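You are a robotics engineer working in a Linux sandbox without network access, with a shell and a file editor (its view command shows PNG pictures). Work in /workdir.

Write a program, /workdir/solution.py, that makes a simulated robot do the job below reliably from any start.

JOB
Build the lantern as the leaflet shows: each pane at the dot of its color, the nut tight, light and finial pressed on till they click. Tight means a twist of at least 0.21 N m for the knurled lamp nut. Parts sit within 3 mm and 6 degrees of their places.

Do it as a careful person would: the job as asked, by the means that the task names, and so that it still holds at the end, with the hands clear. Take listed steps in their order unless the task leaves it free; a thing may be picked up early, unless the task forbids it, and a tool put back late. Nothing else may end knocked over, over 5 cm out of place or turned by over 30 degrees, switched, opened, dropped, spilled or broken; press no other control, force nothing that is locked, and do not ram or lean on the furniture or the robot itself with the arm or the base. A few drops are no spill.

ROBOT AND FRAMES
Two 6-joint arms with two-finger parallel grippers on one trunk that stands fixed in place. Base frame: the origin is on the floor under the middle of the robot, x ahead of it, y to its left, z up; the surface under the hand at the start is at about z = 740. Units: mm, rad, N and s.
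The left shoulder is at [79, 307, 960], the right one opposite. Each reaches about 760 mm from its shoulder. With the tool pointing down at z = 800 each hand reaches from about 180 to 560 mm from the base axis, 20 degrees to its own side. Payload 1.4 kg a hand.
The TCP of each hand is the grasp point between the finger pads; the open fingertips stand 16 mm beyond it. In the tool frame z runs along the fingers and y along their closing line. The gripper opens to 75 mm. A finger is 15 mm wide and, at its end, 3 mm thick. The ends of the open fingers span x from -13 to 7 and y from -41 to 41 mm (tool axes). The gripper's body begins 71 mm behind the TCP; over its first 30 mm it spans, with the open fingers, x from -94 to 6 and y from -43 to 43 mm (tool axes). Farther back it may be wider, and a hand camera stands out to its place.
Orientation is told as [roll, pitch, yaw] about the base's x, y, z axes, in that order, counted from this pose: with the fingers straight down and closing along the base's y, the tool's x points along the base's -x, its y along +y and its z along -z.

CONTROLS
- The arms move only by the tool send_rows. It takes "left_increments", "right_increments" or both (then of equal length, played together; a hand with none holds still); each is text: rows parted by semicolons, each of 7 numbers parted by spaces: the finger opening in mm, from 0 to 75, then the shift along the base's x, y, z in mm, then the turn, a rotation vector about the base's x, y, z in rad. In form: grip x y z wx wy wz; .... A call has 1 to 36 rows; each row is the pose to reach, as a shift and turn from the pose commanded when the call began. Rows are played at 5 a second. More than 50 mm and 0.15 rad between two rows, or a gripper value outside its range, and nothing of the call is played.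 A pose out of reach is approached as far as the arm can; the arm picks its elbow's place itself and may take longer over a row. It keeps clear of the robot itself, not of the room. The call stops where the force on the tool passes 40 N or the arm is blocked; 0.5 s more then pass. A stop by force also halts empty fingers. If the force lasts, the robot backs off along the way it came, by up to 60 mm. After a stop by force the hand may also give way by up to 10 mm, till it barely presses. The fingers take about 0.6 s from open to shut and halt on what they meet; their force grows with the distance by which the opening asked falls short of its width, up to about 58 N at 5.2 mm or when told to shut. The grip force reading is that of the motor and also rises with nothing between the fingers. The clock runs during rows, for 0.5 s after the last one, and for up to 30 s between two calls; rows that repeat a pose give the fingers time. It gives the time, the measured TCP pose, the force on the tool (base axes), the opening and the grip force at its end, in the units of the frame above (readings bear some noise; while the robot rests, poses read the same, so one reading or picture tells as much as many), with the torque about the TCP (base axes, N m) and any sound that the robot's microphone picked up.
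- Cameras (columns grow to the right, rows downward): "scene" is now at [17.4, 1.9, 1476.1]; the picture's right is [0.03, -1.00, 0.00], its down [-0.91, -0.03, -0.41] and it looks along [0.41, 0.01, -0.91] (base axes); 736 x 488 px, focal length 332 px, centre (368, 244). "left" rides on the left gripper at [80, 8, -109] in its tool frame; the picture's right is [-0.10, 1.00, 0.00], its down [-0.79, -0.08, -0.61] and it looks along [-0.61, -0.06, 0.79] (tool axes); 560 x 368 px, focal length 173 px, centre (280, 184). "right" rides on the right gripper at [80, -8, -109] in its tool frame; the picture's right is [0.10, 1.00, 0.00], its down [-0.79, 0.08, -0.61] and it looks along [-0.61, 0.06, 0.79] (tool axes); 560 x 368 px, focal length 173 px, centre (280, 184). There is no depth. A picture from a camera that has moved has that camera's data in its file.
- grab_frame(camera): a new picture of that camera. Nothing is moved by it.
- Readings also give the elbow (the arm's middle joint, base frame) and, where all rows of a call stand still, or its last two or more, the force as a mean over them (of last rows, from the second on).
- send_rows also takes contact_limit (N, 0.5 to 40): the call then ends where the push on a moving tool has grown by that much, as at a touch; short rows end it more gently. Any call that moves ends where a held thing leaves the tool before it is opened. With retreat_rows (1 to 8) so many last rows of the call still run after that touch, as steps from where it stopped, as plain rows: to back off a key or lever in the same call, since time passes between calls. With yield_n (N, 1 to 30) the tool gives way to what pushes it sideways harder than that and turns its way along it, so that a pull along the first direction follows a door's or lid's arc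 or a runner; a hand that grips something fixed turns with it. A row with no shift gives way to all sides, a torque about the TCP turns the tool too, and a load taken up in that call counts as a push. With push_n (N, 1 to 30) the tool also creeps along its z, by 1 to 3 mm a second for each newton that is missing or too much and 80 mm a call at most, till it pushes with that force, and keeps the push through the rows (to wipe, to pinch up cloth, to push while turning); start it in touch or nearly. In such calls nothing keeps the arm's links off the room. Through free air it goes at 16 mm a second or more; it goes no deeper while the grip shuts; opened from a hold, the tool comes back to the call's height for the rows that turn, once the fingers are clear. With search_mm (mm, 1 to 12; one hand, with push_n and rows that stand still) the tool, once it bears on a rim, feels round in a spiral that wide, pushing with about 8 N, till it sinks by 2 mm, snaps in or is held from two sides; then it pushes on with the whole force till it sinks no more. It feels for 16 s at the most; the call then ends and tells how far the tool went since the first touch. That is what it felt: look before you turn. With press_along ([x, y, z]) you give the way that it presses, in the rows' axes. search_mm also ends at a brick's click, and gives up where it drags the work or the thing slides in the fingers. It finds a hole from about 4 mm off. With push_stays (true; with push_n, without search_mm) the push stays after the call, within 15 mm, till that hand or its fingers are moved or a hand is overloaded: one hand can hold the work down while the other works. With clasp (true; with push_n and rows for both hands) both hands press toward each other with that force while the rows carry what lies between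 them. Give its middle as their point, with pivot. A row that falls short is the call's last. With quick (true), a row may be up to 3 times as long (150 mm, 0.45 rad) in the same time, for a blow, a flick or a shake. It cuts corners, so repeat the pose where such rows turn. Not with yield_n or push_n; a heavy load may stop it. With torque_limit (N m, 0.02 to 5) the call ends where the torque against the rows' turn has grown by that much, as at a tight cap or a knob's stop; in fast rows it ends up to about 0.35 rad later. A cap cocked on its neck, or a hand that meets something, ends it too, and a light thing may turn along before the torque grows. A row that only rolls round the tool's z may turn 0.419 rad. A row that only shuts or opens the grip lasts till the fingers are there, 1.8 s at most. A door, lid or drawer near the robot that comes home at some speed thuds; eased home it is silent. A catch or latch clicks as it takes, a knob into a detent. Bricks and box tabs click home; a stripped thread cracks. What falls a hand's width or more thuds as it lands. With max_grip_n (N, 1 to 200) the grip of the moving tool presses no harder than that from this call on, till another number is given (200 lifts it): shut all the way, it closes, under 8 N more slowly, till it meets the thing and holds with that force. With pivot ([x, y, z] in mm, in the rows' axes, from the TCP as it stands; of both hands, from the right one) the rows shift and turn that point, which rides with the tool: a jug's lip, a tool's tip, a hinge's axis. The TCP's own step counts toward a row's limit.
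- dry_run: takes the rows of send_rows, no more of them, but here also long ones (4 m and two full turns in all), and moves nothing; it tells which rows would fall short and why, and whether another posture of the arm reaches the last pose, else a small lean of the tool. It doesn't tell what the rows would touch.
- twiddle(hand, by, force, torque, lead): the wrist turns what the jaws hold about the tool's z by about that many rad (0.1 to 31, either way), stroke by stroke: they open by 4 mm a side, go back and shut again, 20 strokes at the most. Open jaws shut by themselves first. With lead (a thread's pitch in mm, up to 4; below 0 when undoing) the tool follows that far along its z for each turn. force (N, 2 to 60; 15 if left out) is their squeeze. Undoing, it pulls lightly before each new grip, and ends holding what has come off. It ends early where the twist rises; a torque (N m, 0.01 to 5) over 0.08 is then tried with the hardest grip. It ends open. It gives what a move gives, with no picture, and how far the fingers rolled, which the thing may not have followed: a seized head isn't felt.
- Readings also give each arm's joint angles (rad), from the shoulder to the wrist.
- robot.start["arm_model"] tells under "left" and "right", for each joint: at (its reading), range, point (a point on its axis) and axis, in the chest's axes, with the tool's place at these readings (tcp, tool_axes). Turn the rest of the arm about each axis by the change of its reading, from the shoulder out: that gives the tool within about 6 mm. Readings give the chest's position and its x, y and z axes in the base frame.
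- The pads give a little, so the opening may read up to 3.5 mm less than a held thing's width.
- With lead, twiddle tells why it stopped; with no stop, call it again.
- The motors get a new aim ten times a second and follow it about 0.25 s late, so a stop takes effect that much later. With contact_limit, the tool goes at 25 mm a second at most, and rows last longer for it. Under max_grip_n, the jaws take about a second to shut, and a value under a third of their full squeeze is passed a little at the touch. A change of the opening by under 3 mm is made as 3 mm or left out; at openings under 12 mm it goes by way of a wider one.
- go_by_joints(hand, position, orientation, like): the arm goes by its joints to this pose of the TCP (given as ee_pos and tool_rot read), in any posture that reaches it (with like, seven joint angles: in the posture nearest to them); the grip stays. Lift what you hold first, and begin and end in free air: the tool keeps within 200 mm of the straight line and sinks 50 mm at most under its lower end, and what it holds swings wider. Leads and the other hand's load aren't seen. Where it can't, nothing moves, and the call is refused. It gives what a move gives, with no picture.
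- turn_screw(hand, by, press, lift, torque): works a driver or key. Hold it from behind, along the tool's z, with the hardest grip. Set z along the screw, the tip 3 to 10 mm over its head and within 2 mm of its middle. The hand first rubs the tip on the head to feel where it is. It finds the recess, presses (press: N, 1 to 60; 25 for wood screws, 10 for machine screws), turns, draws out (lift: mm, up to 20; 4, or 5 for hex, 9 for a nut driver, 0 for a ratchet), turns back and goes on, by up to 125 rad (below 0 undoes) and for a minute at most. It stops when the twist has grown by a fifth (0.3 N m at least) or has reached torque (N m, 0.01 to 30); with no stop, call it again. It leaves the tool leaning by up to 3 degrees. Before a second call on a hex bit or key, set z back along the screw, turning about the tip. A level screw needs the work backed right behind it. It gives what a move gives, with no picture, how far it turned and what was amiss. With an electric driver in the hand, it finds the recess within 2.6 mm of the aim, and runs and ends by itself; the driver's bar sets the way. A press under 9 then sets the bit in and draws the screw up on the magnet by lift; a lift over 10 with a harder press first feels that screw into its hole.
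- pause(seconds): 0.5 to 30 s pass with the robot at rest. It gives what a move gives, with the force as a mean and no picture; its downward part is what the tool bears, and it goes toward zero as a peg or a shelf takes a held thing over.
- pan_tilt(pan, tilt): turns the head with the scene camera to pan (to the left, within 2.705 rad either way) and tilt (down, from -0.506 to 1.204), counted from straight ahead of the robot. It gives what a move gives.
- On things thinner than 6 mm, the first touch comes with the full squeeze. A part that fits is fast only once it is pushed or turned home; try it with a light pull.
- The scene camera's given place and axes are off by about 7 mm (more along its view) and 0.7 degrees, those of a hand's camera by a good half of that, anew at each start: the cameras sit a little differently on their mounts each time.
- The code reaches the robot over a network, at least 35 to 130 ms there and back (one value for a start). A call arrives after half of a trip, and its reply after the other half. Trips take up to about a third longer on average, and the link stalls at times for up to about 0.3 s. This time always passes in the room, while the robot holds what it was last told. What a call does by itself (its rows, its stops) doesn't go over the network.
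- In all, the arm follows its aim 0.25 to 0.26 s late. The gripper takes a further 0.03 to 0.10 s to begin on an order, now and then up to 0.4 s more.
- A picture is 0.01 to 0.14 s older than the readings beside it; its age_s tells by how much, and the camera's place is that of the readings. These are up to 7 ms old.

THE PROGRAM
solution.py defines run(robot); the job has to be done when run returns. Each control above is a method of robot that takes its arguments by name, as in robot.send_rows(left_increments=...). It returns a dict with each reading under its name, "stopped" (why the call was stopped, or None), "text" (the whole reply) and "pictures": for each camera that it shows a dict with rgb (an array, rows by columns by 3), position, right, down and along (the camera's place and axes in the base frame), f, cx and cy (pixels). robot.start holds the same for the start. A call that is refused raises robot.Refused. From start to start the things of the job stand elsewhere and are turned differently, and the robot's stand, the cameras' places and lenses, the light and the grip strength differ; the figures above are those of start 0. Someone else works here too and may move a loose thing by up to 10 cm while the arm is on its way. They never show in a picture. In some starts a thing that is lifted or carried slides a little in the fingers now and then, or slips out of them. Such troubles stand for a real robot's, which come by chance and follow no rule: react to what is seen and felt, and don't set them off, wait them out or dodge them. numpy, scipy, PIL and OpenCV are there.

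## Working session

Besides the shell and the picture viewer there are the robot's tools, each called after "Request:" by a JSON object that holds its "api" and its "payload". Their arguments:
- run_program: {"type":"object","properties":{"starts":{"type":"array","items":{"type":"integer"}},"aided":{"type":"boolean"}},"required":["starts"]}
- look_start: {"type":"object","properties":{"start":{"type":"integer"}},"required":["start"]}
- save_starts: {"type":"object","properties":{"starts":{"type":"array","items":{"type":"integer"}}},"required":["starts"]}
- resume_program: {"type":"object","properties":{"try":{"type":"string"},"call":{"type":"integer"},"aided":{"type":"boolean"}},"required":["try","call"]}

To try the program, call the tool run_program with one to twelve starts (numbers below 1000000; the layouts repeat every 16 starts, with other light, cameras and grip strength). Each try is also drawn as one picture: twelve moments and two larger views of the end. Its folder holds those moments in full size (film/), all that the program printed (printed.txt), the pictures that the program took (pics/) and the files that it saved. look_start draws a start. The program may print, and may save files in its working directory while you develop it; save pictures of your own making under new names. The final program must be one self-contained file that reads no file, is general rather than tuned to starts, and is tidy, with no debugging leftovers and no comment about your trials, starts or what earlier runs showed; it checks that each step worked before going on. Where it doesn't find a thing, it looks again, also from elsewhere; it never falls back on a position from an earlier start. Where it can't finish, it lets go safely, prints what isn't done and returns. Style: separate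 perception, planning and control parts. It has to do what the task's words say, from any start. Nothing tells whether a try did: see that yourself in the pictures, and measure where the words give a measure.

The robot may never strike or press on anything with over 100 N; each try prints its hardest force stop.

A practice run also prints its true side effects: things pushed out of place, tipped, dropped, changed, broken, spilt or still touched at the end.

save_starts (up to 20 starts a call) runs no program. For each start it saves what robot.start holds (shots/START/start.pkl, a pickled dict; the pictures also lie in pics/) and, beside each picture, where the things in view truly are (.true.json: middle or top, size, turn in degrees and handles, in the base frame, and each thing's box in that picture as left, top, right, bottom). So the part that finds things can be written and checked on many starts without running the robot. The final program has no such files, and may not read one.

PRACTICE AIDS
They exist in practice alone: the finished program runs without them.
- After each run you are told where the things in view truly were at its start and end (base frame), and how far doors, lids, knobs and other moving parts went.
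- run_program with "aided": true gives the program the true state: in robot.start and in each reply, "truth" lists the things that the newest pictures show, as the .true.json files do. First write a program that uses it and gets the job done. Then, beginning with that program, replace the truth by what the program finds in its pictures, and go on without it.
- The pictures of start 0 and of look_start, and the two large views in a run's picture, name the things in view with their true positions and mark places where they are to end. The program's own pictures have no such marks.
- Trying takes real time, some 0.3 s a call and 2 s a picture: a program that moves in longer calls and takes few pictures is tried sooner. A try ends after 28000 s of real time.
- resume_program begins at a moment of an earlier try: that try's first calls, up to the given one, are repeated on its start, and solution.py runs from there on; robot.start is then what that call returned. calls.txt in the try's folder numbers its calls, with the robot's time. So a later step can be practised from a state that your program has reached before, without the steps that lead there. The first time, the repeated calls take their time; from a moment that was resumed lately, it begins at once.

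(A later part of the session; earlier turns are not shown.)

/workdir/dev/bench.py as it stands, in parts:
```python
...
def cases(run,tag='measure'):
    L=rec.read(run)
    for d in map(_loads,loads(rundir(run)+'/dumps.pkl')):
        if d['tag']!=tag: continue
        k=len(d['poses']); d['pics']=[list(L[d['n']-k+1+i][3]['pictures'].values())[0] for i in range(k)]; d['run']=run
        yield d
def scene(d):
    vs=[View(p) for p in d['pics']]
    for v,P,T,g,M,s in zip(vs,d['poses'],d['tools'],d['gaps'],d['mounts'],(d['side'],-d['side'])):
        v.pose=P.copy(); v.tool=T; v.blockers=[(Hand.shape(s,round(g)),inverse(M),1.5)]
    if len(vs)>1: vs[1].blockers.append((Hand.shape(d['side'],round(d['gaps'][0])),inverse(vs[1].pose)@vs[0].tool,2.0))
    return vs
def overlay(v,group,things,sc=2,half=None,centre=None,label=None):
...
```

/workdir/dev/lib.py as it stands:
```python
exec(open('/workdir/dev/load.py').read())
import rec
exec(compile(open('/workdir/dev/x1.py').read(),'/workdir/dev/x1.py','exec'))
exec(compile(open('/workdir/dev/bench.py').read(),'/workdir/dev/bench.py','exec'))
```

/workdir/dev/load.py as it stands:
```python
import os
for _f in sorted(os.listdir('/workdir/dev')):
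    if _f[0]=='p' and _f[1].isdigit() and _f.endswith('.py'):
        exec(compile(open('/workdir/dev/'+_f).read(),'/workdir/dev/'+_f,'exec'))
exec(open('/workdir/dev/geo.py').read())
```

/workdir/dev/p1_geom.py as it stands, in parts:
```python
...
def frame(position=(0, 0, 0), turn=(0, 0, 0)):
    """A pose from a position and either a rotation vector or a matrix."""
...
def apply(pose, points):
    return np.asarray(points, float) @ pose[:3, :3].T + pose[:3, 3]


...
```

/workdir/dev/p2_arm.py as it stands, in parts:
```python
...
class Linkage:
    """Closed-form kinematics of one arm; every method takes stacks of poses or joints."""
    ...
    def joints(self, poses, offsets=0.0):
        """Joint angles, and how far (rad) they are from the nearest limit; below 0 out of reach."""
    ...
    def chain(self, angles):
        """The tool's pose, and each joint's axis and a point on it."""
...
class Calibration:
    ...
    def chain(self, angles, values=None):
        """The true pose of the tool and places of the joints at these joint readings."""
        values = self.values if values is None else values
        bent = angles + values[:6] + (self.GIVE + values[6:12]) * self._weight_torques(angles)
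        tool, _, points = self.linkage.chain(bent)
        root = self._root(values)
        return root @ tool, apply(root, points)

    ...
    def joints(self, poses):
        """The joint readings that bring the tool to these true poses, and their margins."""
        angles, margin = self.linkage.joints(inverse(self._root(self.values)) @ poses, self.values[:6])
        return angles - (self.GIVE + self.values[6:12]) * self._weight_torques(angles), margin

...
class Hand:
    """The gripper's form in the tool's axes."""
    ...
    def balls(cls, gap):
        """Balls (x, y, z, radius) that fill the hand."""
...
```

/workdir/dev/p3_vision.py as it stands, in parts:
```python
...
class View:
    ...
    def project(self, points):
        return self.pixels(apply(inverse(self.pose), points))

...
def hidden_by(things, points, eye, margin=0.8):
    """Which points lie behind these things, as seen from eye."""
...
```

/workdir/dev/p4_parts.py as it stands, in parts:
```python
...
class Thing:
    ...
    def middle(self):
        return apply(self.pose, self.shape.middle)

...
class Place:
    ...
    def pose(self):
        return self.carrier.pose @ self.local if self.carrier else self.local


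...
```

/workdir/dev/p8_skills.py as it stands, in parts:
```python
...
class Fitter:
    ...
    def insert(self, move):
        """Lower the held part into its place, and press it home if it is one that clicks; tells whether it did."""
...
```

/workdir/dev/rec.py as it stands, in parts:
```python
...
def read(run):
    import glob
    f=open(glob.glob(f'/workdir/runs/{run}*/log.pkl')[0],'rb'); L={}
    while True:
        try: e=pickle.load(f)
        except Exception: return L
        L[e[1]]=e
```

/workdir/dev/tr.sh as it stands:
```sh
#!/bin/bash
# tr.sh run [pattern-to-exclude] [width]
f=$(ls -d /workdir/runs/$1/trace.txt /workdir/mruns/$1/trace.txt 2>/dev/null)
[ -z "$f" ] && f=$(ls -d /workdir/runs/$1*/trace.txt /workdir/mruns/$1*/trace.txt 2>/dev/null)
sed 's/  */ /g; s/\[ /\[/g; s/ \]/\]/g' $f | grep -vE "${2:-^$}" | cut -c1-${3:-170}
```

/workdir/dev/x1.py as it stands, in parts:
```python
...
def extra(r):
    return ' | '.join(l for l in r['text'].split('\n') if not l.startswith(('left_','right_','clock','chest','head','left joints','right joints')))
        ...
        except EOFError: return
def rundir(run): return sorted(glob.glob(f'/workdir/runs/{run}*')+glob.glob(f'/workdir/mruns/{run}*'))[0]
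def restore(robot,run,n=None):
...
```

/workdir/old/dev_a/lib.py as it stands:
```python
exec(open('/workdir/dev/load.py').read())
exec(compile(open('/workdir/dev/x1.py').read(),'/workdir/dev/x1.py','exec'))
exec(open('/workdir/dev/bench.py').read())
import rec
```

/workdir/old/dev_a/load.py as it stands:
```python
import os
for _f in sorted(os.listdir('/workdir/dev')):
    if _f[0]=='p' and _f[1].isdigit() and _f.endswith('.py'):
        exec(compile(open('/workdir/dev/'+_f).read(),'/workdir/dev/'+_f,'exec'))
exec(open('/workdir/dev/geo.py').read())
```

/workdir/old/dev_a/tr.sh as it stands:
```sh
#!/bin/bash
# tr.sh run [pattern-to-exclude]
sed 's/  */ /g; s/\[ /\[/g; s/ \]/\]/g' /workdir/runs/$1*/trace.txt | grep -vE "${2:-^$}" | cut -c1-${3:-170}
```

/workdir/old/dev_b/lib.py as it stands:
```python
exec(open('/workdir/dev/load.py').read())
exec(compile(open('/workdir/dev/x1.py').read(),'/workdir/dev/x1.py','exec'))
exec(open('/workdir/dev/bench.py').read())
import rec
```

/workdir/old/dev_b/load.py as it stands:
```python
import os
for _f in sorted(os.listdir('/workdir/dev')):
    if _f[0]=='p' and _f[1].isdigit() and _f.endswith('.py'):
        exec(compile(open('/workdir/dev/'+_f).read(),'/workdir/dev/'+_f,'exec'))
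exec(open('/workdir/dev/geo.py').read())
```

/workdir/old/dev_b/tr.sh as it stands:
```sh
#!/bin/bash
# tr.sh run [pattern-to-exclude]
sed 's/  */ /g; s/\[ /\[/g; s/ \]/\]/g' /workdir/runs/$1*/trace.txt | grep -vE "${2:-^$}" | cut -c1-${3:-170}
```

```bash
cd /workdir; for s in 0 2 4 5 8 9 10 11 12 13 14; do echo == $s; dev/tr.sh 028_start$s | grep -E "MOVE|TROUBLE|stopped|Error|out of reach" | grep -v "sank and bears" | cut -c1-150 | head -14; done
```

```text
== 0
[43] MOVE light right 1.09 tilt 55.0 from [328.95 -180.13 740.] to [368.76 4.64 764.] clock 68.7
[82] MOVE tube right 0.03 tilt 60.0 from [520.19 -381.63 740.] to [368.87 3.08 780.] clock 127.3
[107] felt [14.97 13.95 2.27] F [-0.7 -0.5 7.5] T [-0.04 0.11 -0.04] gap 36.4/16 the right tool went since the first touch: [1.8, 0.6, -6.2] | stopped
[111] MOVE bead right 0.54 tilt 20.0 from [405.15 -382.69 740.] to [370.15 4.94 903.] clock 183.8
[185] TROUBLE the bead does not go in
[192] MOVE bead left 1.11 tilt 25.0 from [518.25 -0.63 740.] to [370.73 4.21 903.] clock 301.0
[244] felt [2.17 -1.58 -1.4] F [-0.2 0.7 5.3] T [-0.01 -0.03 0.01] gap 22.7/58 the left tool went since the first touch: [2.8, -0.9, -28.4] | stopped 
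[244] sank [2.17 -1.58 -1.4] F [-0.2 0.7 5.3] T [-0.01 -0.03 0.01] gap 22.7/58 the left tool went since the first touch: [2.8, -0.9, -28.4] | stopped 
[249] MOVE finial right 6.09 tilt 115.0 from [208.11 -334.22 748.] to [220. -244.87 748.] stage clock 383.1
[262] MOVE finial right 0.88 tilt 55.0 from [211.3 -245.59 748.] to [369.89 4.22 921.] clock 412.7
[263] stopped: stopped in row 19 (right hand): the arm was blocked (arm near the robot's body); the commanded pose is now the measured one
[263] TROUBLE an arm was held up: stopped in row 19 (right hand): the arm was blocked (arm near the robot's body); the commanded pose is now the measu
[264] MOVE finial right 0.88 tilt 55.0 from [211.3 -245.59 748.] to [369.89 4.22 921.] clock 419.7
[265] TROUBLE an arm was held up: out of reach
== 2
[43] MOVE light left 1.2 tilt 55.0 from [334.42 -169.29 740.] to [423.06 18.32 764.] clock 68.2
[75] MOVE tube left 0.53 tilt 60.0 from [242.66 -223.01 740.] to [422.15 18.18 780.] clock 122.7
[78] TROUBLE an arm was held up: out of reach
[79] MOVE tube left 0.57 tilt 60.0 from [241.05 -227.31 740.] to [422.15 18.18 780.] clock 132.2
[99] felt [9.88 -6.84 1.81] F [-1.5 1. 7.9] T [0.11 0.05 -0.02] gap 36.5/15 the left tool went since the first touch: [-2.9, 4.8, -6.4] | stopped in r
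[103] MOVE bead right 0.65 tilt 25.0 from [375.42 -402.96 740.] to [422.88 17.27 903.] clock 178.2
[230] TROUBLE the bead does not go in
[236] MOVE bead right 0.65 tilt 25.0 from [337.82 -100.93 740.] to [424.71 18.45 903.] clock 373.2
[338] TROUBLE the bead does not go in
[344] MOVE bead right 0.65 tilt 25.0 from [339.1 -100.53 740.] to [424.85 18.3 903.] clock 524.8
[438] TROUBLE the bead does not go in
== 4
[43] MOVE light left 0.92 tilt 55.0 from [374.57 -65.58 740.] to [416.32 114.38 764.] clock 67.4
[127] TROUBLE the light does not go in
[134] MOVE light right 1.39 tilt 55.0 from [255.16 183.38 740.] to [422.53 109.58 764.] clock 233.5
[138] TROUBLE the light is not where it was
[142] MOVE light right 1.39 tilt 55.0 from [255.17 183.4 740.] to [422.53 109.58 764.] clock 252.0
[184] MOVE tube left 0.18 tilt 60.0 from [590.66 138.2 740.] to [421.94 109.31 780.] clock 321.7
[209] felt [16.12 -6.16 0.22] F [-0.7 -0.3 7.7] T [0.1 0.19 -0.03] gap 36.9/13 the left tool went since the first touch: [-3.5, 4.4, -9.1] | stopped i
[213] MOVE bead left 1.24 tilt 20.0 from [236.81 -185.75 740.] to [423.36 110.32 903.] clock 379.7
[312] TROUBLE the bead does not go in
[318] MOVE bead left 0.62 tilt 20.0 from [355.3 -11.37 740.] to [422.08 111.9 903.] clock 544.2
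[346] felt [2.15 -1.26 -0.93] F [-0.7 0.9 5.] T [0.05 -0.04 -0.01] gap 22.0/51 the left tool went since the first touch: [2.4, -1.2, -28.3] | stopped 
[346] sank [2.15 -1.26 -0.93] F [-0.7 0.9 5.] T [0.05 -0.04 -0.01] gap 22.0/51 the left tool went since the first touch: [2.4, -1.2, -28.3] | stopped 
[351] MOVE finial right 4.19 tilt 115.0 from [251.05 -58.95 748.] to [240. -75.13 748.] stage clock 600.0
[356] TROUBLE an arm was held up: out of reach
== 5
[43] MOVE light right 0.84 tilt 55.0 from [421.76 -134.99 740.] to [413.45 23.09 764.] clock 68.9
[76] MOVE tube right 0.35 tilt 60.0 from [571.54 -88.03 740.] to [413.8 21.33 780.] clock 122.8
[98] felt [8.68 7.03 -0.63] F [-0. -0.2 7.6] T [-0.1 0.08 0.] gap 36.5/14 the right tool went since the first touch: [-4.5, -3.1, -8.3] | stopped in r
[98] sank [8.68 7.03 -0.63] F [-0. -0.2 7.6] T [-0.1 0.08 0.] gap 36.5/14 the right tool went since the first touch: [-4.5, -3.1, -8.3] | stopped in r
[101] MOVE bead right 0.59 tilt 20.0 from [289.37 -127.97 740.] to [414.83 23.23 903.] clock 176.1
[164] TROUBLE the bead does not go in
[170] MOVE bead right 0.58 tilt 20.0 from [338.88 -100.16 740.] to [415.59 22.86 903.] clock 280.5
[238] TROUBLE the bead does not go in
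[244] MOVE bead right 0.58 tilt 20.0 from [339.29 -99.95 740.] to [415.74 23.11 903.] clock 384.3
[320] TROUBLE the bead does not go in
== 8
[43] MOVE light left 1.29 tilt 55.0 from [340.52 -109.89 740.] to [405.35 61.32 764.] clock 68.9
[147] TROUBLE the light does not go in
[154] MOVE light right 1.89 tilt 55.0 from [244.95 -220.28 740.] to [410.47 56.17 764.] clock 283.4
[191] MOVE tube left 0.2 tilt 60.0 from [252.8 -130.09 740.] to [410.3 55.36 780.] clock 345.1
[213] felt [11.97 -10.2 2.04] F [-1.5 1.2 7.3] T [0.09 0.11 0.06] gap 36.4/15 the left tool went since the first touch: [2.7, -2.3, -6.0] | stopped in
[217] MOVE bead left 0.54 tilt 20.0 from [283.29 125.57 740.] to [411.49 56.67 903.] clock 398.9
[282] TROUBLE the bead does not go in
[289] MOVE bead left 0.54 tilt 20.0 from [259.34 67.03 740.] to [410.62 56.09 903.] clock 512.5
[404] TROUBLE the bead does not go in
[411] MOVE bead left 0.54 tilt 20.0 from [258.35 63.83 740.] to [410.65 57.78 903.] clock 713.3
[490] TROUBLE the bead does not go in
== 9
[43] MOVE light right 1.36 tilt 55.0 from [271.92 -184.33 740.] to [414.6 -40.46 764.] clock 67.0
[90] MOVE tube right 0.35 tilt 60.0 from [597.91 -141.64 740.] to [414.93 -41.08 780.] clock 140.6
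[113] MOVE bead right 0.54 tilt 20.0 from [340.32 -220.54 740.] to [416.54 -40.8 903.] clock 197.8
[214] TROUBLE the bead does not go in
[220] MOVE bead left 0.67 tilt 25.0 from [293.19 50.94 740.] to [416.42 -40.55 903.] clock 422.9
[295] TROUBLE the finial is nowhere to be seen
[313] TROUBLE the finial is nowhere to be seen
[319] MOVE finial right 0.56 tilt 65.0 from [289.79 -430.34 748.] to [416.67 -40.35 921.] clock 571.7
[337] felt [4.9 4.43 6.61] F [-0.8 -0.1 5.4] T [-0.07 0.02 0.01] gap 16.4/57 the right tool went since the first touch: [2.4, 2.3, -5.2] | stopped in 
[337] sank [4.9 4.43 6.61] F [-0.8 -0.1 5.4] T [-0.07 0.02 0.01] gap 16.4/57 the right tool went since the first touch: [2.4, 2.3, -5.2] | stopped in 
[337] press 11.61 F [-0.8 -0.1 5.4] T [-0.07 0.02 0.01] gap 16.4/57 the right tool went since the first touch: [2.4, 2.3, -5.2] | stopped in row 3 (ri
[385] TROUBLE the base is not where it was
== 10
== 11
[43] MOVE light left 1.09 tilt 55.0 from [326.57 -47.26 740.] to [463.85 112.92 764.] clock 70.2
[45] TROUBLE the light is not where it was
[49] MOVE light left 1.1 tilt 55.0 from [326.55 -47.22 740.] to [463.85 112.92 764.] clock 85.4
[51] TROUBLE the light is not where it was
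[55] MOVE light left 1.1 tilt 55.0 from [326.56 -47.22 740.] to [463.85 112.92 764.] clock 99.8
[57] TROUBLE the light is not where it was
== 12
[43] MOVE light left 1.43 tilt 55.0 from [279.32 -209.48 740.] to [415.18 -85.1 764.] clock 73.8
[120] TROUBLE the light does not go in
[128] MOVE light right 0.88 tilt 55.0 from [340.25 59.23 740.] to [411.47 -82.86 764.] clock 226.9
[213] MOVE tube right 0.12 tilt 60.0 from [387.48 -483.74 740.] to [412.08 -82.85 780.] clock 357.4
[233] felt [12.14 9.96 -1.03] F [-0.8 -0.7 7.8] T [-0.15 0.24 0.03] gap 36.4/15 the right tool went since the first touch: [-3.3, 1.7, -9.6] | stopped
[233] sank [12.14 9.96 -1.03] F [-0.8 -0.7 7.8] T [-0.15 0.24 0.03] gap 36.4/15 the right tool went since the first touch: [-3.3, 1.7, -9.6] | stopped
[236] MOVE bead right 1.73 tilt 45.0 from [655.77 -332.43 740.] to [413.9 -82.25 903.] clock 414.0
[263] felt [-0.45 1.61 2.26] F [-2.2 -0.9 5.8] T [-0.06 0.07 -0.03] gap 21.3/58 the right tool went since the first touch: [-0.1, -0.1, -27.0] | stopp
[269] MOVE finial right 0.15 tilt 55.0 from [218.28 -349.85 748.] to [413.6 -82.78 921.] clock 470.4
[292] felt [0.63 2.02 3.56] F [-2.1 -0.1 6.4] T [-0.08 0.01 -0.01] gap 16.5/58 the right tool went since the first touch: [0.6, 0.8, -7.5] | stopped i
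[292] sank [0.63 2.02 3.56] F [-2.1 -0.1 6.4] T [-0.08 0.01 -0.01] gap 16.5/58 the right tool went since the first touch: [0.6, 0.8, -7.5] | stopped i
[292] press 8.56 F [-2.1 -0.1 6.4] T [-0.08 0.01 -0.01] gap 16.5/58 the right tool went since the first touch: [0.6, 0.8, -7.5] | stopped in row 3 (ri
== 13
[41] MOVE light right 1.94 tilt 55.0 from [216.28 -65.35 740.] to [364.29 103. 764.] clock 69.9
[75] MOVE tube right 0.06 tilt 60.0 from [555.04 -301.53 740.] to [364.77 101.28 780.] clock 127.7
[100] MOVE bead right 0.87 tilt 30.0 from [286.72 -160.8 740.] to [365.65 102.67 903.] clock 174.1
[129] MOVE finial right 0.33 tilt 60.0 from [271.59 -234.95 748.] to [367.07 104.56 921.] clock 225.8
== 14
[43] MOVE light right 0.91 tilt 55.0 from [432.37 -93.77 740.] to [412.14 56.75 764.] clock 67.7
[83] MOVE tube left 0.62 tilt 60.0 from [230.24 -272.6 740.] to [412.05 56.83 780.] clock 139.6
[103] felt [17.39 -8.3 -5.33] F [-0.8 0.1 7.7] T [0.09 0.17 -0.04] gap 36.8/12 the left tool went since the first touch: [0.5, 5.5, -13.7] | stopped i
[103] sank [17.39 -8.3 -5.33] F [-0.8 0.1 7.7] T [0.09 0.17 -0.04] gap 36.8/12 the left tool went since the first touch: [0.5, 5.5, -13.7] | stopped i
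[106] MOVE bead left 0.76 tilt 20.0 from [239.06 200.77 740.] to [413.39 56.22 903.] clock 194.7
[191] TROUBLE the bead does not go in
[197] MOVE bead left 0.54 tilt 20.0 from [338.9 178.65 740.] to [412.96 55.38 903.] clock 319.5
[287] TROUBLE the bead does not go in
[293] MOVE bead left 0.54 tilt 20.0 from [335.55 180.52 740.] to [413.16 55.34 903.] clock 454.2
[388] TROUBLE the bead does not go in
```

```bash
cd /workdir; cat dev/rec.py; python - <<'E'
import sys; sys.path.insert(0,'dev')
from lib import *
L=rec.read('028_start14')
for i in range(96,105):
    e=L[i]
    print(i, type(e), [type(x) for x in e] if isinstance(e,(tuple,list)) else e.keys())
    break
E
```

```text
"""dev: recording proxy"""
import pickle,time,numpy as np
class Recorder:
    def __init__(s,robot,n=0):
        s.robot=robot; s.start=robot.start; s.Refused=robot.Refused; s.n=n; s.f=open('log.pkl','wb'); s.t=open('trace.txt','w',buffering=1); s.last=robot.start; s.t0=time.time()
        pickle.dump(('start',n,{},robot.start),s.f)
    def note(s,*a):
        print('[%d]'%s.n,*a,file=s.t)
    def __getattr__(s,name):
        def call(**kw):
            s.n+=1
            try: r=getattr(s.robot,name)(**kw)
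            except s.Refused as e:
                s.note('REFUSED',name,e); raise
            pickle.dump((name,s.n,kw,r),s.f); s.f.flush()
            if 'clock' in r: s.last=r
            if r.get('stopped'): s.note('stopped:',r['stopped'])
            for l in r.get('text','').split('\n'):
                if 'sound' in l or 'heard' in l: s.note(l)
            return r
        return call
def read(run):
    import glob
    f=open(glob.glob(f'/workdir/runs/{run}*/log.pkl')[0],'rb'); L={}
    while True:
        try: e=pickle.load(f)
        except Exception: return L
        L[e[1]]=e
96 <class 'tuple'> [<class 'str'>, <class 'int'>, <class 'dict'>, <class 'dict'>]
```

```bash
cd /workdir; sed -i "s|f=open(glob.glob(f'/workdir/runs/{run}\*/log.pkl')\[0\],'rb')|f=open((glob.glob(f'/workdir/runs/{run}/log.pkl') or glob.glob(f'/workdir/runs/{run}*/log.pkl'))[0],'rb')|" dev/rec.py; sed -i "s|def rundir(run): return sorted(|def rundir(run): return sorted(glob.glob(f'/workdir/runs/{run}') or |" dev/x1.py; python - <<'E'
import sys; sys.path.insert(0,'dev')
from lib import *
L=rec.read('028_start14')
for i in range(96,106):
    n,_,kw,r=L[i]
    if n=='send_rows':
        print(i,{k:(v if len(str(v))<60 else (str(v)[-60:],len(v.split(';')))) for k,v in kw.items()}); print('    ',r['clock'],r['left_ee_pos'],r['left_tool_rot'],r['left_wrist_force'],r['left_ft_torque'],extra(r)[:200])
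E
dev/tr.sh 028_start14 "settle| go |cal |search|checkpoint| fit |mount" 170 | awk '/MOVE tube/{p=1} /MOVE bead/{exit} p{print}'
```

```text
97 {'left_increments': ('-0.0000;0.0000 0.0000 -0.0000 -0.0000 -0.0000 0.0000 -0.0000', 16), 'push_n': 3.0, 'press_along': [0.0054, -0.0118, -0.9999]}
     168.1 [409.8, 62.1, 935.9] [-0.018, -1.039, -0.531] [-0.9, 0.3, 3.5] [0.08, 0.08, -0.08] 
98 {'left_increments': ('0 -0.0000;0.0000 -0.0000 0.0000 0.0000 0.0000 0.0000 -0.0000', 16), 'push_n': 3.0, 'press_along': [0.0041, -0.0109, -0.9999]}
     171.8 [410.4, 61.5, 886.2] [-0.024, -1.04, -0.522] [0.2, 0.7, 4.3] [0.11, 0.08, -0.01] 
99 {'left_increments': (' 0.0000;0.0000 0.0000 -0.0000 -0.0000 -0.0000 -0.0000 0.0000', 16), 'push_n': 3.0, 'press_along': [0.0016, -0.0092, -1.0]}
     175.6 [410.6, 60.8, 837.0] [-0.025, -1.044, -0.522] [0.4, 0.4, 3.7] [0.09, 0.11, -0.07] 
100 {'left_increments': (' -0.0000;0.0000 0.0000 -0.0000 0.0000 -0.0000 0.0000 -0.0000', 2), 'push_n': 3.0, 'press_along': [-0.0006, -0.0076, -1.0]}
     176.6 [412.9, 59.1, 836.7] [-0.028, -1.063, -0.518] [-0.3, 0.9, 5.9] [0.13, 0.1, -0.08] 
103 {'left_increments': ('-0.0000;0.0000 0.0000 -0.0000 0.0000 -0.0000 -0.0000 -0.0000', 3), 'search_mm': 3, 'push_n': 5, 'press_along': [-0.0007, -0.0076, -1.0]}
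     191.5 [418.2, 63.4, 822.0] [-0.15, -1.25, -0.414] [-2.4, 2.1, 6.2] [0.09, 0.17, -0.04] the left tool went since the first touch: [0.5, 5.5, -13.7] | stopped in row 3 (left hand): it sank and bears again, or is held from two sides; the commanded pose is now the measured one
104 {'left_increments': ('.0000;52.8000 0.8211 -0.1936 45.1240 -0.0005 -0.0007 -0.0000', 8)}
     194.7 [419.1, 64.0, 865.2] [-0.152, -1.25, -0.41] [0.2, -1.0, -6.6] [-0.12, -0.06, 0.0] 
[83] MOVE tube left 0.62 tilt 60.0 from [230.24 -272.6 740.] to [412.05 56.83 780.] clock 139.6
[85] aim tube 0.74 [132] [-2.04 -1.14 0.63 0. 0. -0.]
[87] aim tube 0.69 [82] [-0.01 -0.49 0.4 0. 0. 0.]
[89] shut [-2.16 1.4 0.18] F [-1.4 4.2 2.8] T [0.12 -0.03 0.01] gap 37.8/9 
[93] measure 0.62 0.58 slid [0.12 0.08 0.01] dG [2.01 0.42 -2.06 -0. 0. 0.] drift [0.26 -0.41 1.24]
[96] measure 0.64 0.61 slid [0.78 -0.51 -0.] dG [-1.62 -0.03 1.19 0. -0.01 -0.] drift [-0.2 0. 0.32]
[96] align [-0.56 -0.33 0.13] [0.09 -0.03 -0.2]
[100] sank [5.64 -5.86 7.13] F [-0.2 1. 4.6] T [0.13 0.1 -0.08] gap 37.8/9 
[102] measure 0.57 0.52 slid [0.44 -0.19 -0.] dG [0.92 -0.01 -1.09 0. 0.02 0.] drift [-0.39 -0.37 0.12]
[102] blocked [3.86 -5.38 6.67] 6.0
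[103] stopped: stopped in row 3 (left hand): it sank and bears again, or is held from two sides; the commanded pose is now the measured one
[103] felt [17.39 -8.3 -5.33] F [-0.8 0.1 7.7] T [0.09 0.17 -0.04] gap 36.8/12 the left tool went since the first touch: [0.5, 5.5, -13.7] | stopped in row 3 (left hand):
[103] sank [17.39 -8.3 -5.33] F [-0.8 0.1 7.7] T [0.09 0.17 -0.04] gap 36.8/12 the left tool went since the first touch: [0.5, 5.5, -13.7] | stopped in row 3 (left hand):
[106] seat tube False 2 0.5 [0.69 -0.26 0.8 -0. 0.01 -0.]
```

```bash
cd /workdir; cat dev/bench.py; dev/tr.sh 028_start11 "settle| go |cal |checkpoint| fit |mount" 170 | tail -22
```

```text
"""offline replay of measurements"""
def cases(run,tag='measure'):
    L=rec.read(run)
    for d in map(_loads,loads(rundir(run)+'/dumps.pkl')):
        if d['tag']!=tag: continue
        k=len(d['poses']); d['pics']=[list(L[d['n']-k+1+i][3]['pictures'].values())[0] for i in range(k)]; d['run']=run
        yield d
def scene(d):
    vs=[View(p) for p in d['pics']]
    for v,P,T,g,M,s in zip(vs,d['poses'],d['tools'],d['gaps'],d['mounts'],(d['side'],-d['side'])):
        v.pose=P.copy(); v.tool=T; v.blockers=[(Hand.shape(s,round(g)),inverse(M),1.5)]
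    if len(vs)>1: vs[1].blockers.append((Hand.shape(d['side'],round(d['gaps'][0])),inverse(vs[1].pose)@vs[0].tool,2.0))
    return vs
def overlay(v,group,things,sc=2,half=None,centre=None,label=None):
    im=cv2.resize(v.rgb[:,:,::-1].clip(0,255).astype(np.uint8),None,fx=sc,fy=sc,interpolation=cv2.INTER_CUBIC)
    for i,t in enumerate(group):
        for p in v.project(Outline(v,[t],things).points): cv2.circle(im,tuple(int(round(x)) for x in (p+0.5)*sc-0.5),1,(255,0,255) if i else (255,255,0),-1)
    if half:
        h=np.broadcast_to(half,2); c=np.clip(v.project(group[0].middle if centre is None else centre),h,v.size-h).astype(int); im=im[(c[1]-h[1])*sc:(c[1]+h[1])*sc,(c[0]-h[0])*sc:(c[0]+h[0])*sc].copy()
    im=im[::-1,::-1].copy() if v.focal<250 else im
    if label: cv2.putText(im,str(label),(3,14),0,0.5,(0,255,255),1)
    return im
[43] MOVE light left 1.09 tilt 55.0 from [326.57 -47.26 740.] to [463.85 112.92 764.] clock 70.2
[45] aim light 0.0 [0] [0. 0. 0. 0. 0. 0.]
[45] TROUBLE the light is not where it was
[49] search light [0.61, 0.02] [326.55 -47.22 740.]
[49] MOVE light left 1.1 tilt 55.0 from [326.55 -47.22 740.] to [463.85 112.92 764.] clock 85.4
[51] aim light 0.0 [0] [0. 0. 0. 0. 0. 0.]
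[51] TROUBLE the light is not where it was
[55] search light [0.61, 0.02] [326.56 -47.22 740.]
[55] MOVE light left 1.1 tilt 55.0 from [326.56 -47.22 740.] to [463.85 112.92 764.] clock 99.8
[57] aim light 0.0 [0] [0. 0. 0. 0. 0. 0.]
[57] TROUBLE the light is not where it was
[57] Traceback (most recent call last):
 File "solution.py", line 10, in run
 job.build()
 ~~~~~~~~~^^
 File "/workdir/dev/p9_job.py", line 27, in build
 self.persist(lambda: self.fill(places))
 ~~~~~~~~~~~~^^^^^^^^^^^^^^^^^^^^^^^^^^^
 File "/workdir/dev/p9_job.py", line 43, in persist
 raise Trouble("too many troubles at one step")
lib.Trouble: too many troubles at one step
```

```bash
cd /workdir; python - <<'E'
import sys; sys.path.insert(0,'dev')
from lib import *
ims=[]
for run,k in (('028_start11',0),('028_start4',1),('028_start4',3)):
    d=list(cases(run,'aim'))[k]; v=scene(d)[0]
    print(v.pose[:3,3], d['thing'].pose[:3,3], d['tools'][0][:3,3], v.project(d['thing'].middle))
    for t in d['things']:
        if t.kind!='light' and hidden_by([t],d['thing'].middle[None],v.pose[:3,3])[0]: print('hidden by',t.kind,t.pose[:3,3])
    ims.append(overlay(v,[d['thing']],[],1,label=run))
cv2.imwrite('tmp/m.png',np.hstack(ims))
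E
```

```text
[293.93   95.069 801.2  ] [326.572 -47.262 740.   ] [325.169 -38.121 805.57 ] [280.762 118.763]
hidden by tube [294.867  41.581 740.   ]
[275.249  37.119 768.706] [375.248 -68.809 740.   ] [369.024 -63.398 768.662] [282.7   155.694]
[264.607  45.557 768.36 ] [254.678 187.004 740.   ] [253.273 178.211 771.376] [283.12  155.448]
```

View /workdir/tmp/m.png

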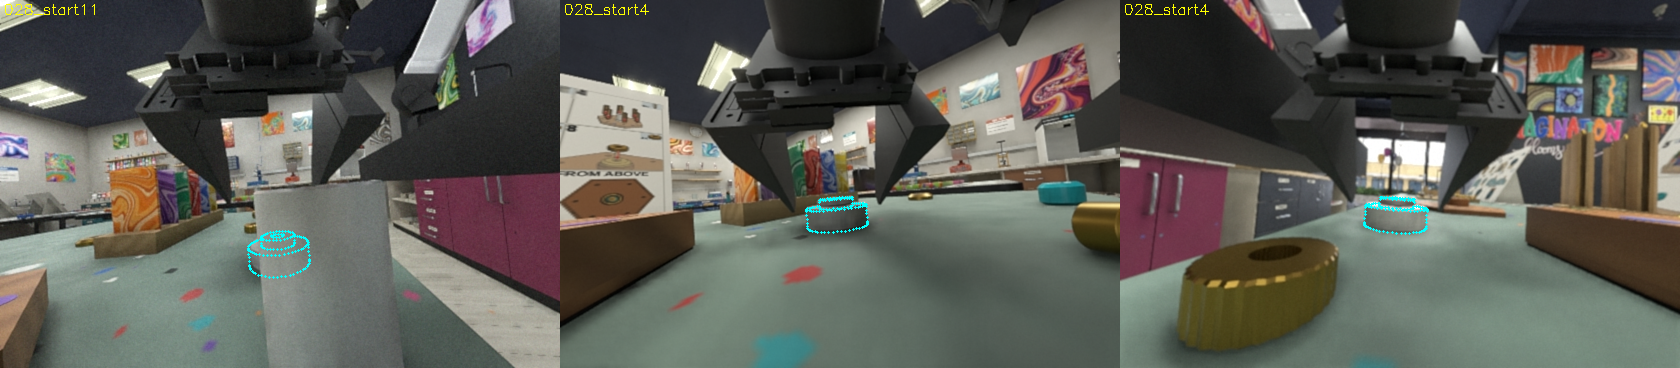

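```bash
cd /workdir; python - <<'E'
import sys; sys.path.insert(0,'dev')
from lib import *
for run,idx,h in (('028_start2',(76,78),'left'),('028_start4',(352,354,356),'right'),('028_start0',(261,263,265),'right')):
    L=rec.read(run); print('==',run)
    for i in idx:
        n,_,kw,r=L[i]
        if n=='send_rows':
            print(i,{k:(v if len(str(v))<60 else (str(v)[-55:],len(v.split(';')))) for k,v in kw.items()}); print('    ',r['clock'],r[h+'_ee_pos'],r[h+'_tool_rot'],r[h+'_joint angles'],r[h+'_elbow'],extra(r)[:400])
E
dev/tr.sh 028_start2 "settle| go |cal |checkpoint| fit |mount" 170 | awk '/MOVE tube/{p=1} /MOVE bead/{exit} p{print}' | head -5
```

```text
== 028_start2
76 {'left_increments': ('000 -180.7069 -237.0860 14.6638 -0.0293 -0.1062 -1.0352', 23)}
     128.2 [217.7, -240.0, 871.2] [0.145, -1.148, -1.685] [1.22, 0.623, 0.0, 1.897, -0.513, 1.292, -0.192] [119.8, 137.3, 1174.0] 
78 {'left_increments': ('60.0000 -4.0677 -6.5920 -36.2377 -0.0100 0.0022 -0.0068', 9)}
     129.8 [220.8, -247.9, 845.4] [0.174, -1.161, -1.705] [1.222, 0.714, 0.0, 1.88, -0.602, 1.3, -0.194] [126.2, 118.9, 1159.0] left hand out of reach, approached as far as the arm can: row 5 (row 5: the arm would meet the robot's body; short by 6.0 mm and 0.017 rad)
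== 028_start4
352 {'right_increments': ('0;40.0000 -4.4217 12.5240 -34.6684 0.0777 0.0037 0.6440', 17)}
     607.2 [235.7, -49.1, 805.7] [-0.009, -0.524, 2.358] [0.812, 0.335, 0.0, 2.183, 0.599, 1.047, -1.536] [133.1, -223.1, 1208.9] 
354 {'right_increments': (';40.0000 -2.2272 -1.1087 -38.1622 -0.0091 0.0041 0.0034', 9)}
     609.8 [233.7, -50.7, 766.5] [0.002, -0.524, 2.354] [0.813, 0.447, 0.0, 2.225, 0.454, 1.047, -1.538] [152.0, -202.9, 1198.0] 
356 {'right_increments': ('5;40.0000 -2.5025 2.1474 -9.4776 -0.0023 -0.0028 0.0215', 8)}
     610.7 [232.5, -46.5, 766.5] [-0.004, -0.524, 2.368] [0.826, 0.452, 0.0, 2.218, 0.454, 1.047, -1.538] [151.8, -200.9, 1197.0] right hand out of reach, approached as far as the arm can: row 1 (row 1: the arm would meet the robot's body; short by 4.0 mm and 0.017 rad)
== 028_start0
261 {'right_increments': ('38;32.0000 12.2145 5.2172 9.5094 0.3085 -0.1619 -0.8738', 10)}
     412.7 [228.2, -260.1, 813.9] [-0.03, 0.202, 0.641] [0.377, 0.222, 0.0, 2.368, 0.742, 1.653, -0.258] [132.0, -271.1, 1218.0] 
263 {'right_increments': ('40.0000 -18.4007 -4.2719 -11.7500 0.1412 0.4348 -2.3030', 29)}
     417.3 [202.3, -260.9, 832.0] [-0.037, 0.499, -1.431] [-0.436, 0.099, 0.0, 2.599, 0.763, 1.18, 0.922] [101.8, -319.1, 1222.9] stops so far: 1 | stopped in row 19 (right hand): the arm was blocked (arm near the robot's body); the commanded pose is now the measured one
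265 {'right_increments': ('0;40.0000 5.9993 -2.4719 -73.1500 0.0622 0.0760 -0.2650', 12)}
     420.9 [207.9, -265.9, 846.5] [-0.068, 0.513, -1.529] [-0.478, 0.065, 0.0, 2.564, 0.848, 1.169, 0.965] [93.2, -316.9, 1222.9] right hand out of reach, approached as far as the arm can: row 3 (row 3: the arm would meet the robot's body; short by 20.0 mm and 0.087 rad) | stops so far: 1
[75] MOVE tube left 0.53 tilt 60.0 from [242.66 -223.01 740.] to [422.15 18.18 780.] clock 122.7
[77] aim tube 0.74 [133] [-1.61 -4.3 0.47 -0. 0. 0.]
[78] TROUBLE an arm was held up: out of reach
[79] MOVE tube left 0.57 tilt 60.0 from [241.05 -227.31 740.] to [422.15 18.18 780.] clock 132.2
[81] aim tube 0.76 [132] [-1.21 0.64 0.43 0. 0. -0.]
```

```bash
cd /workdir; cat > tmp/body.py <<'E'
import sys; sys.path.insert(0,'dev')
from lib import *
for run,i,h in (('028_start2',78,'left'),('028_start4',356,'right'),('028_start0',263,'right'),('028_start0',265,'right')):
    L=rec.read(run); r=L[i][3]
    P=frame(r[h+'_ee_pos'], Rotation.from_euler("xyz", r[h+'_tool_rot']).as_matrix() @ TOOL_DOWN)
    lk=Linkage(SIDES[h],r['chest position']); q=lk.joints(P)[0]; T,ax,pts=lk.chain(q)
    B=Hand.balls(round(r[h+'_finger_gap'])); W=apply(P,B[:,:3]); k=np.argsort(W[:,0]-B[:,3])[:2]
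    print(run,i,'q',q.round(2),'\n  pts',pts[2:5].round(0).tolist(),'\n  nearest',[(B[j].round(0).tolist(),W[j].round(0).tolist()) for j in k], 'cam',apply(P,[84,0,-116]).round(0), 'flange',apply(P,[-44,0,-166]).round(0))
E
python tmp/body.py; grep -h "robot's body" runs/*/trace.txt | wc -l; ls runs/028_start4/film | head -3; ls runs/028_start0/film
```

```text
028_start2 78 q [-1.22  0.71  1.88 -0.61 -0.27  0.19] 
  pts [[126.0, 119.0, 1160.0], [187.0, -49.0, 981.0], [210.0, -112.0, 951.0]] 
  nearest [([-50.0, -43.0, -60.0, 13.0], [172.0, -214.0, 912.0]), ([-28.0, -43.0, -60.0, 13.0], [174.0, -205.0, 892.0])] cam [ 219. -108.  814.] flange [ 210. -113.  951.]
028_start4 356 q [ 0.83  0.45  2.22  0.45  0.52 -1.54] 
  pts [[152.0, -201.0, 1198.0], [263.0, -80.0, 1007.0], [264.0, -79.0, 933.0]] 
  nearest [([-88.0, 36.0, -77.0, 6.0], [180.0, -46.0, 877.0]), ([-80.0, 30.0, -85.0, 17.0], [192.0, -49.0, 880.0])] cam [ 326. -138.  825.] flange [264. -78. 932.]
028_start0 263 q [-0.44  0.1   2.6   0.76  0.39  0.92] 
  pts [[102.0, -319.0, 1223.0], [246.0, -387.0, 1027.0], [225.0, -377.0, 957.0]] 
  nearest [([-6.0, -33.0, -60.0, 13.0], [177.0, -300.0, 883.0]), ([-5.0, -32.0, -45.0, 12.0], [176.0, -291.0, 870.0])] cam [ 204. -242.  974.] flange [ 225. -377.  957.]
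028_start0 265 q [-0.48  0.06  2.57  0.85  0.4   0.96] 
  pts [[93.0, -317.0, 1224.0], [246.0, -396.0, 1039.0], [224.0, -385.0, 970.0]] 
  nearest [([-6.0, -33.0, -60.0, 13.0], [181.0, -303.0, 898.0]), ([-28.0, -33.0, -60.0, 13.0], [182.0, -322.0, 887.0])] cam [ 215. -249.  989.] flange [ 224. -385.  969.]
2
00_0s.png
01_23s.png
02_48s.png
00_0s.png
01_25s.png
02_49s.png
03_69s.png
04_96s.png
05_124s.png
06_158s.png
07_204s.png
08_256s.png
09_301s.png
10_355s.png
11_428s.png
```

```bash
cd /workdir; dev/tr.sh 028_start10 "settle|cal |checkpoint| fit |mount|^ " 170 | tail -32; dev/tr.sh 028_start9 "settle|cal |checkpoint| fit |mount|^ | go " 150 | awk '/^\[27[0-9]/{p=1} p{print}' | grep -v " press" | cut -c1-150 | head -70
```

```text
[41] go [('left', 1, 9)]
[43] search cap [0.12, 0.07, 0.06] [268.74 506.56 740.]
[43] go [('right', 1, 6)]
[45] search cap [0.02] [561.77 -216.22 740.]
[45] go [('left', 2, 8)]
[47] search cap [0.18, 0.13, 0.08, 0.05] [507.52 535.54 740.]
[47] go [('right', 1, 11)]
[49] search cap [0.22, 0.18, 0.16, 0.16] [469.26 522.43 740.]
[49] go [('left', 1, 2)]
[51] search cap [0.18, 0.13, 0.08, 0.06] [506.44 538.11 740.]
[51] go [('right', 2, 15)]
[53] search cap [] 
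[53] go [('left', 1, 13)]
[55] search cap [] 
[55] go [('left', 3, 19)]
[57] search cap [] 
[57] go [('left', 3, 25)]
[59] search cap [0.08, 0.08, 0.06, 0.06] [481.85 539.12 740.]
[59] go [('right', 2, 7)]
[61] search cap [] 
[61] go [('right', 2, 16)]
[63] search cap [0.12, 0.1] [178.63 -344.51 740.]
[63] go [('right', 2, 17)]
[65] search cap [0.03, 0.03, 0.03, 0.03] [376.9 -394.45 740.]
[65] go [('left', 2, 17)]
[67] search cap [0.16, 0.09, 0.07, 0.05] [477.67 288.71 740.]
[67] go [('right', 3, 14)]
[69] search cap [0.03, 0.02, 0.01, 0.0] [570.5 -527.1 740.]
[69] Traceback (most recent call last):
lib.Trouble: the cap is nowhere to be seen

[69] go [('left', 1, 15), ('right', 1, 18)]
[275] measure 0.36 0.57 slid [-0.14 -0.01 -0.] dG [-0.3 0.12 0.22 0. -0.01 -0.] drift [0.96 0.73 -1.2]
[275] align [0.66 -0.11 0.09] [-0.28 -0.25 -0.09]
[277] sank [0.47 -0.44 5.3] F [3.4 -3.2 2.] T [0.14 0.02 -0.02] gap 22.6/57 
[280] seat bead False 2 0.39 [-1.21 1.06 0.15 -0.01 -0. -0.]
[283] search finial [0.45, 0.43, 0.23, 0.23] [308.72 -442.36 748.]
[285] search finial [0.29, 0.29, 0.16, 0.15] [309.53 -444.26 748.]
[287] search finial [0.14, 0.14, 0.13, 0.1] [389.05 534.89 748.]
[289] search finial [0.28, 0.13, 0.12, 0.12] [290.01 -429.65 748.]
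[291] search finial [0.13, 0.07, 0.06, 0.03] [460.22 -176.75 748.]
[293] search finial [0.11, 0.1, 0.1, 0.1] [311.8 539.37 748.]
[295] search finial [0.12, 0.06, 0.05, 0.03] [460.29 -177.32 748.]
[295] TROUBLE the finial is nowhere to be seen
[299] search finial [0.47, 0.44, 0.24, 0.23] [308.88 -442.31 748.]
[301] search finial [0.27, 0.27, 0.18, 0.15] [289.13 -430.43 748.]
[303] search finial [0.08, 0.07, 0.06, 0.06] [386.23 536.09 748.]
[305] search finial [0.27, 0.12, 0.11, 0.11] [290.17 -429.17 748.]
[307] search finial [0.12, 0.12, 0.11, 0.09] [308.38 543.24 748.]
[309] search finial [0.12, 0.07, 0.06, 0.03] [460.45 -176.8 748.]
[311] search finial [0.09, 0.06, 0.06, 0.03] [460.37 -177.28 748.]
[313] search finial [0.17, 0.16, 0.12, 0.11] [500.99 -114.88 740.]
[313] TROUBLE the finial is nowhere to be seen
[317] search finial [0.47, 0.44, 0.23, 0.22] [308.84 -442.38 748.]
[319] search finial [0.32, 0.3, 0.16, 0.15] [289.79 -430.34 748.]
[319] MOVE finial right 0.56 tilt 65.0 from [289.79 -430.34 748.] to [416.67 -40.35 921.] clock 571.7
[321] aim finial 0.44 [90] [-4.84 -0.93 -1.33 0. 0. -0.]
[323] aim finial 0.47 [114] [0.28 0.19 -0.37 -0. -0. 0.01]
[325] shut [-4.95 -0.55 2.13] F [1.4 -0.2 5.6] T [-0.03 0.03 -0.02] gap 16.1/57 
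[329] measure 0.54 0.44 slid [0.76 -0.57 0.] dG [1.06 0.56 -2.11 -0. -0.01 0.] drift [-1.14 -0.12 0.48]
[333] measure 0.49 0.46 slid [-0.56 -0.16 0.] dG [0.57 0.04 -0.9 0. -0.01 -0.] drift [-0.3 -0.5 0.2]
[333] align [0.2 -0.45 -1.11] [0.77 -0.18 -0.02]
[334] sank [0.92 -0.79 11.79] F [-1.5 -0.4 3.1] T [-0.03 0.1 -0.04] gap 16.1/57 
[336] measure 0.55 0.48 slid [0.01 -0.25 0.] dG [0.03 0.04 -0.02 0. -0.01 -0.] drift [-0.47 -0.33 -0.07]
[336] blocked [0.64 -0.32 11.49] 10.5
[337] stopped: stopped in row 3 (right hand): it sank and bears again, or is held from two sides; the commanded pose is now the measured one
[337] felt [4.9 4.43 6.61] F [-0.8 -0.1 5.4] T [-0.07 0.02 0.01] gap 16.4/57 the right tool went since the first touch: [2.4, 2.3, -5.2] | stopped in 
[337] sank [4.9 4.43 6.61] F [-0.8 -0.1 5.4] T [-0.07 0.02 0.01] gap 16.4/57 the right tool went since the first touch: [2.4, 2.3, -5.2] | stopped in 
[385] TROUBLE the base is not where it was
[385] Traceback (most recent call last):
lib.Trouble: too many troubles at one step
```

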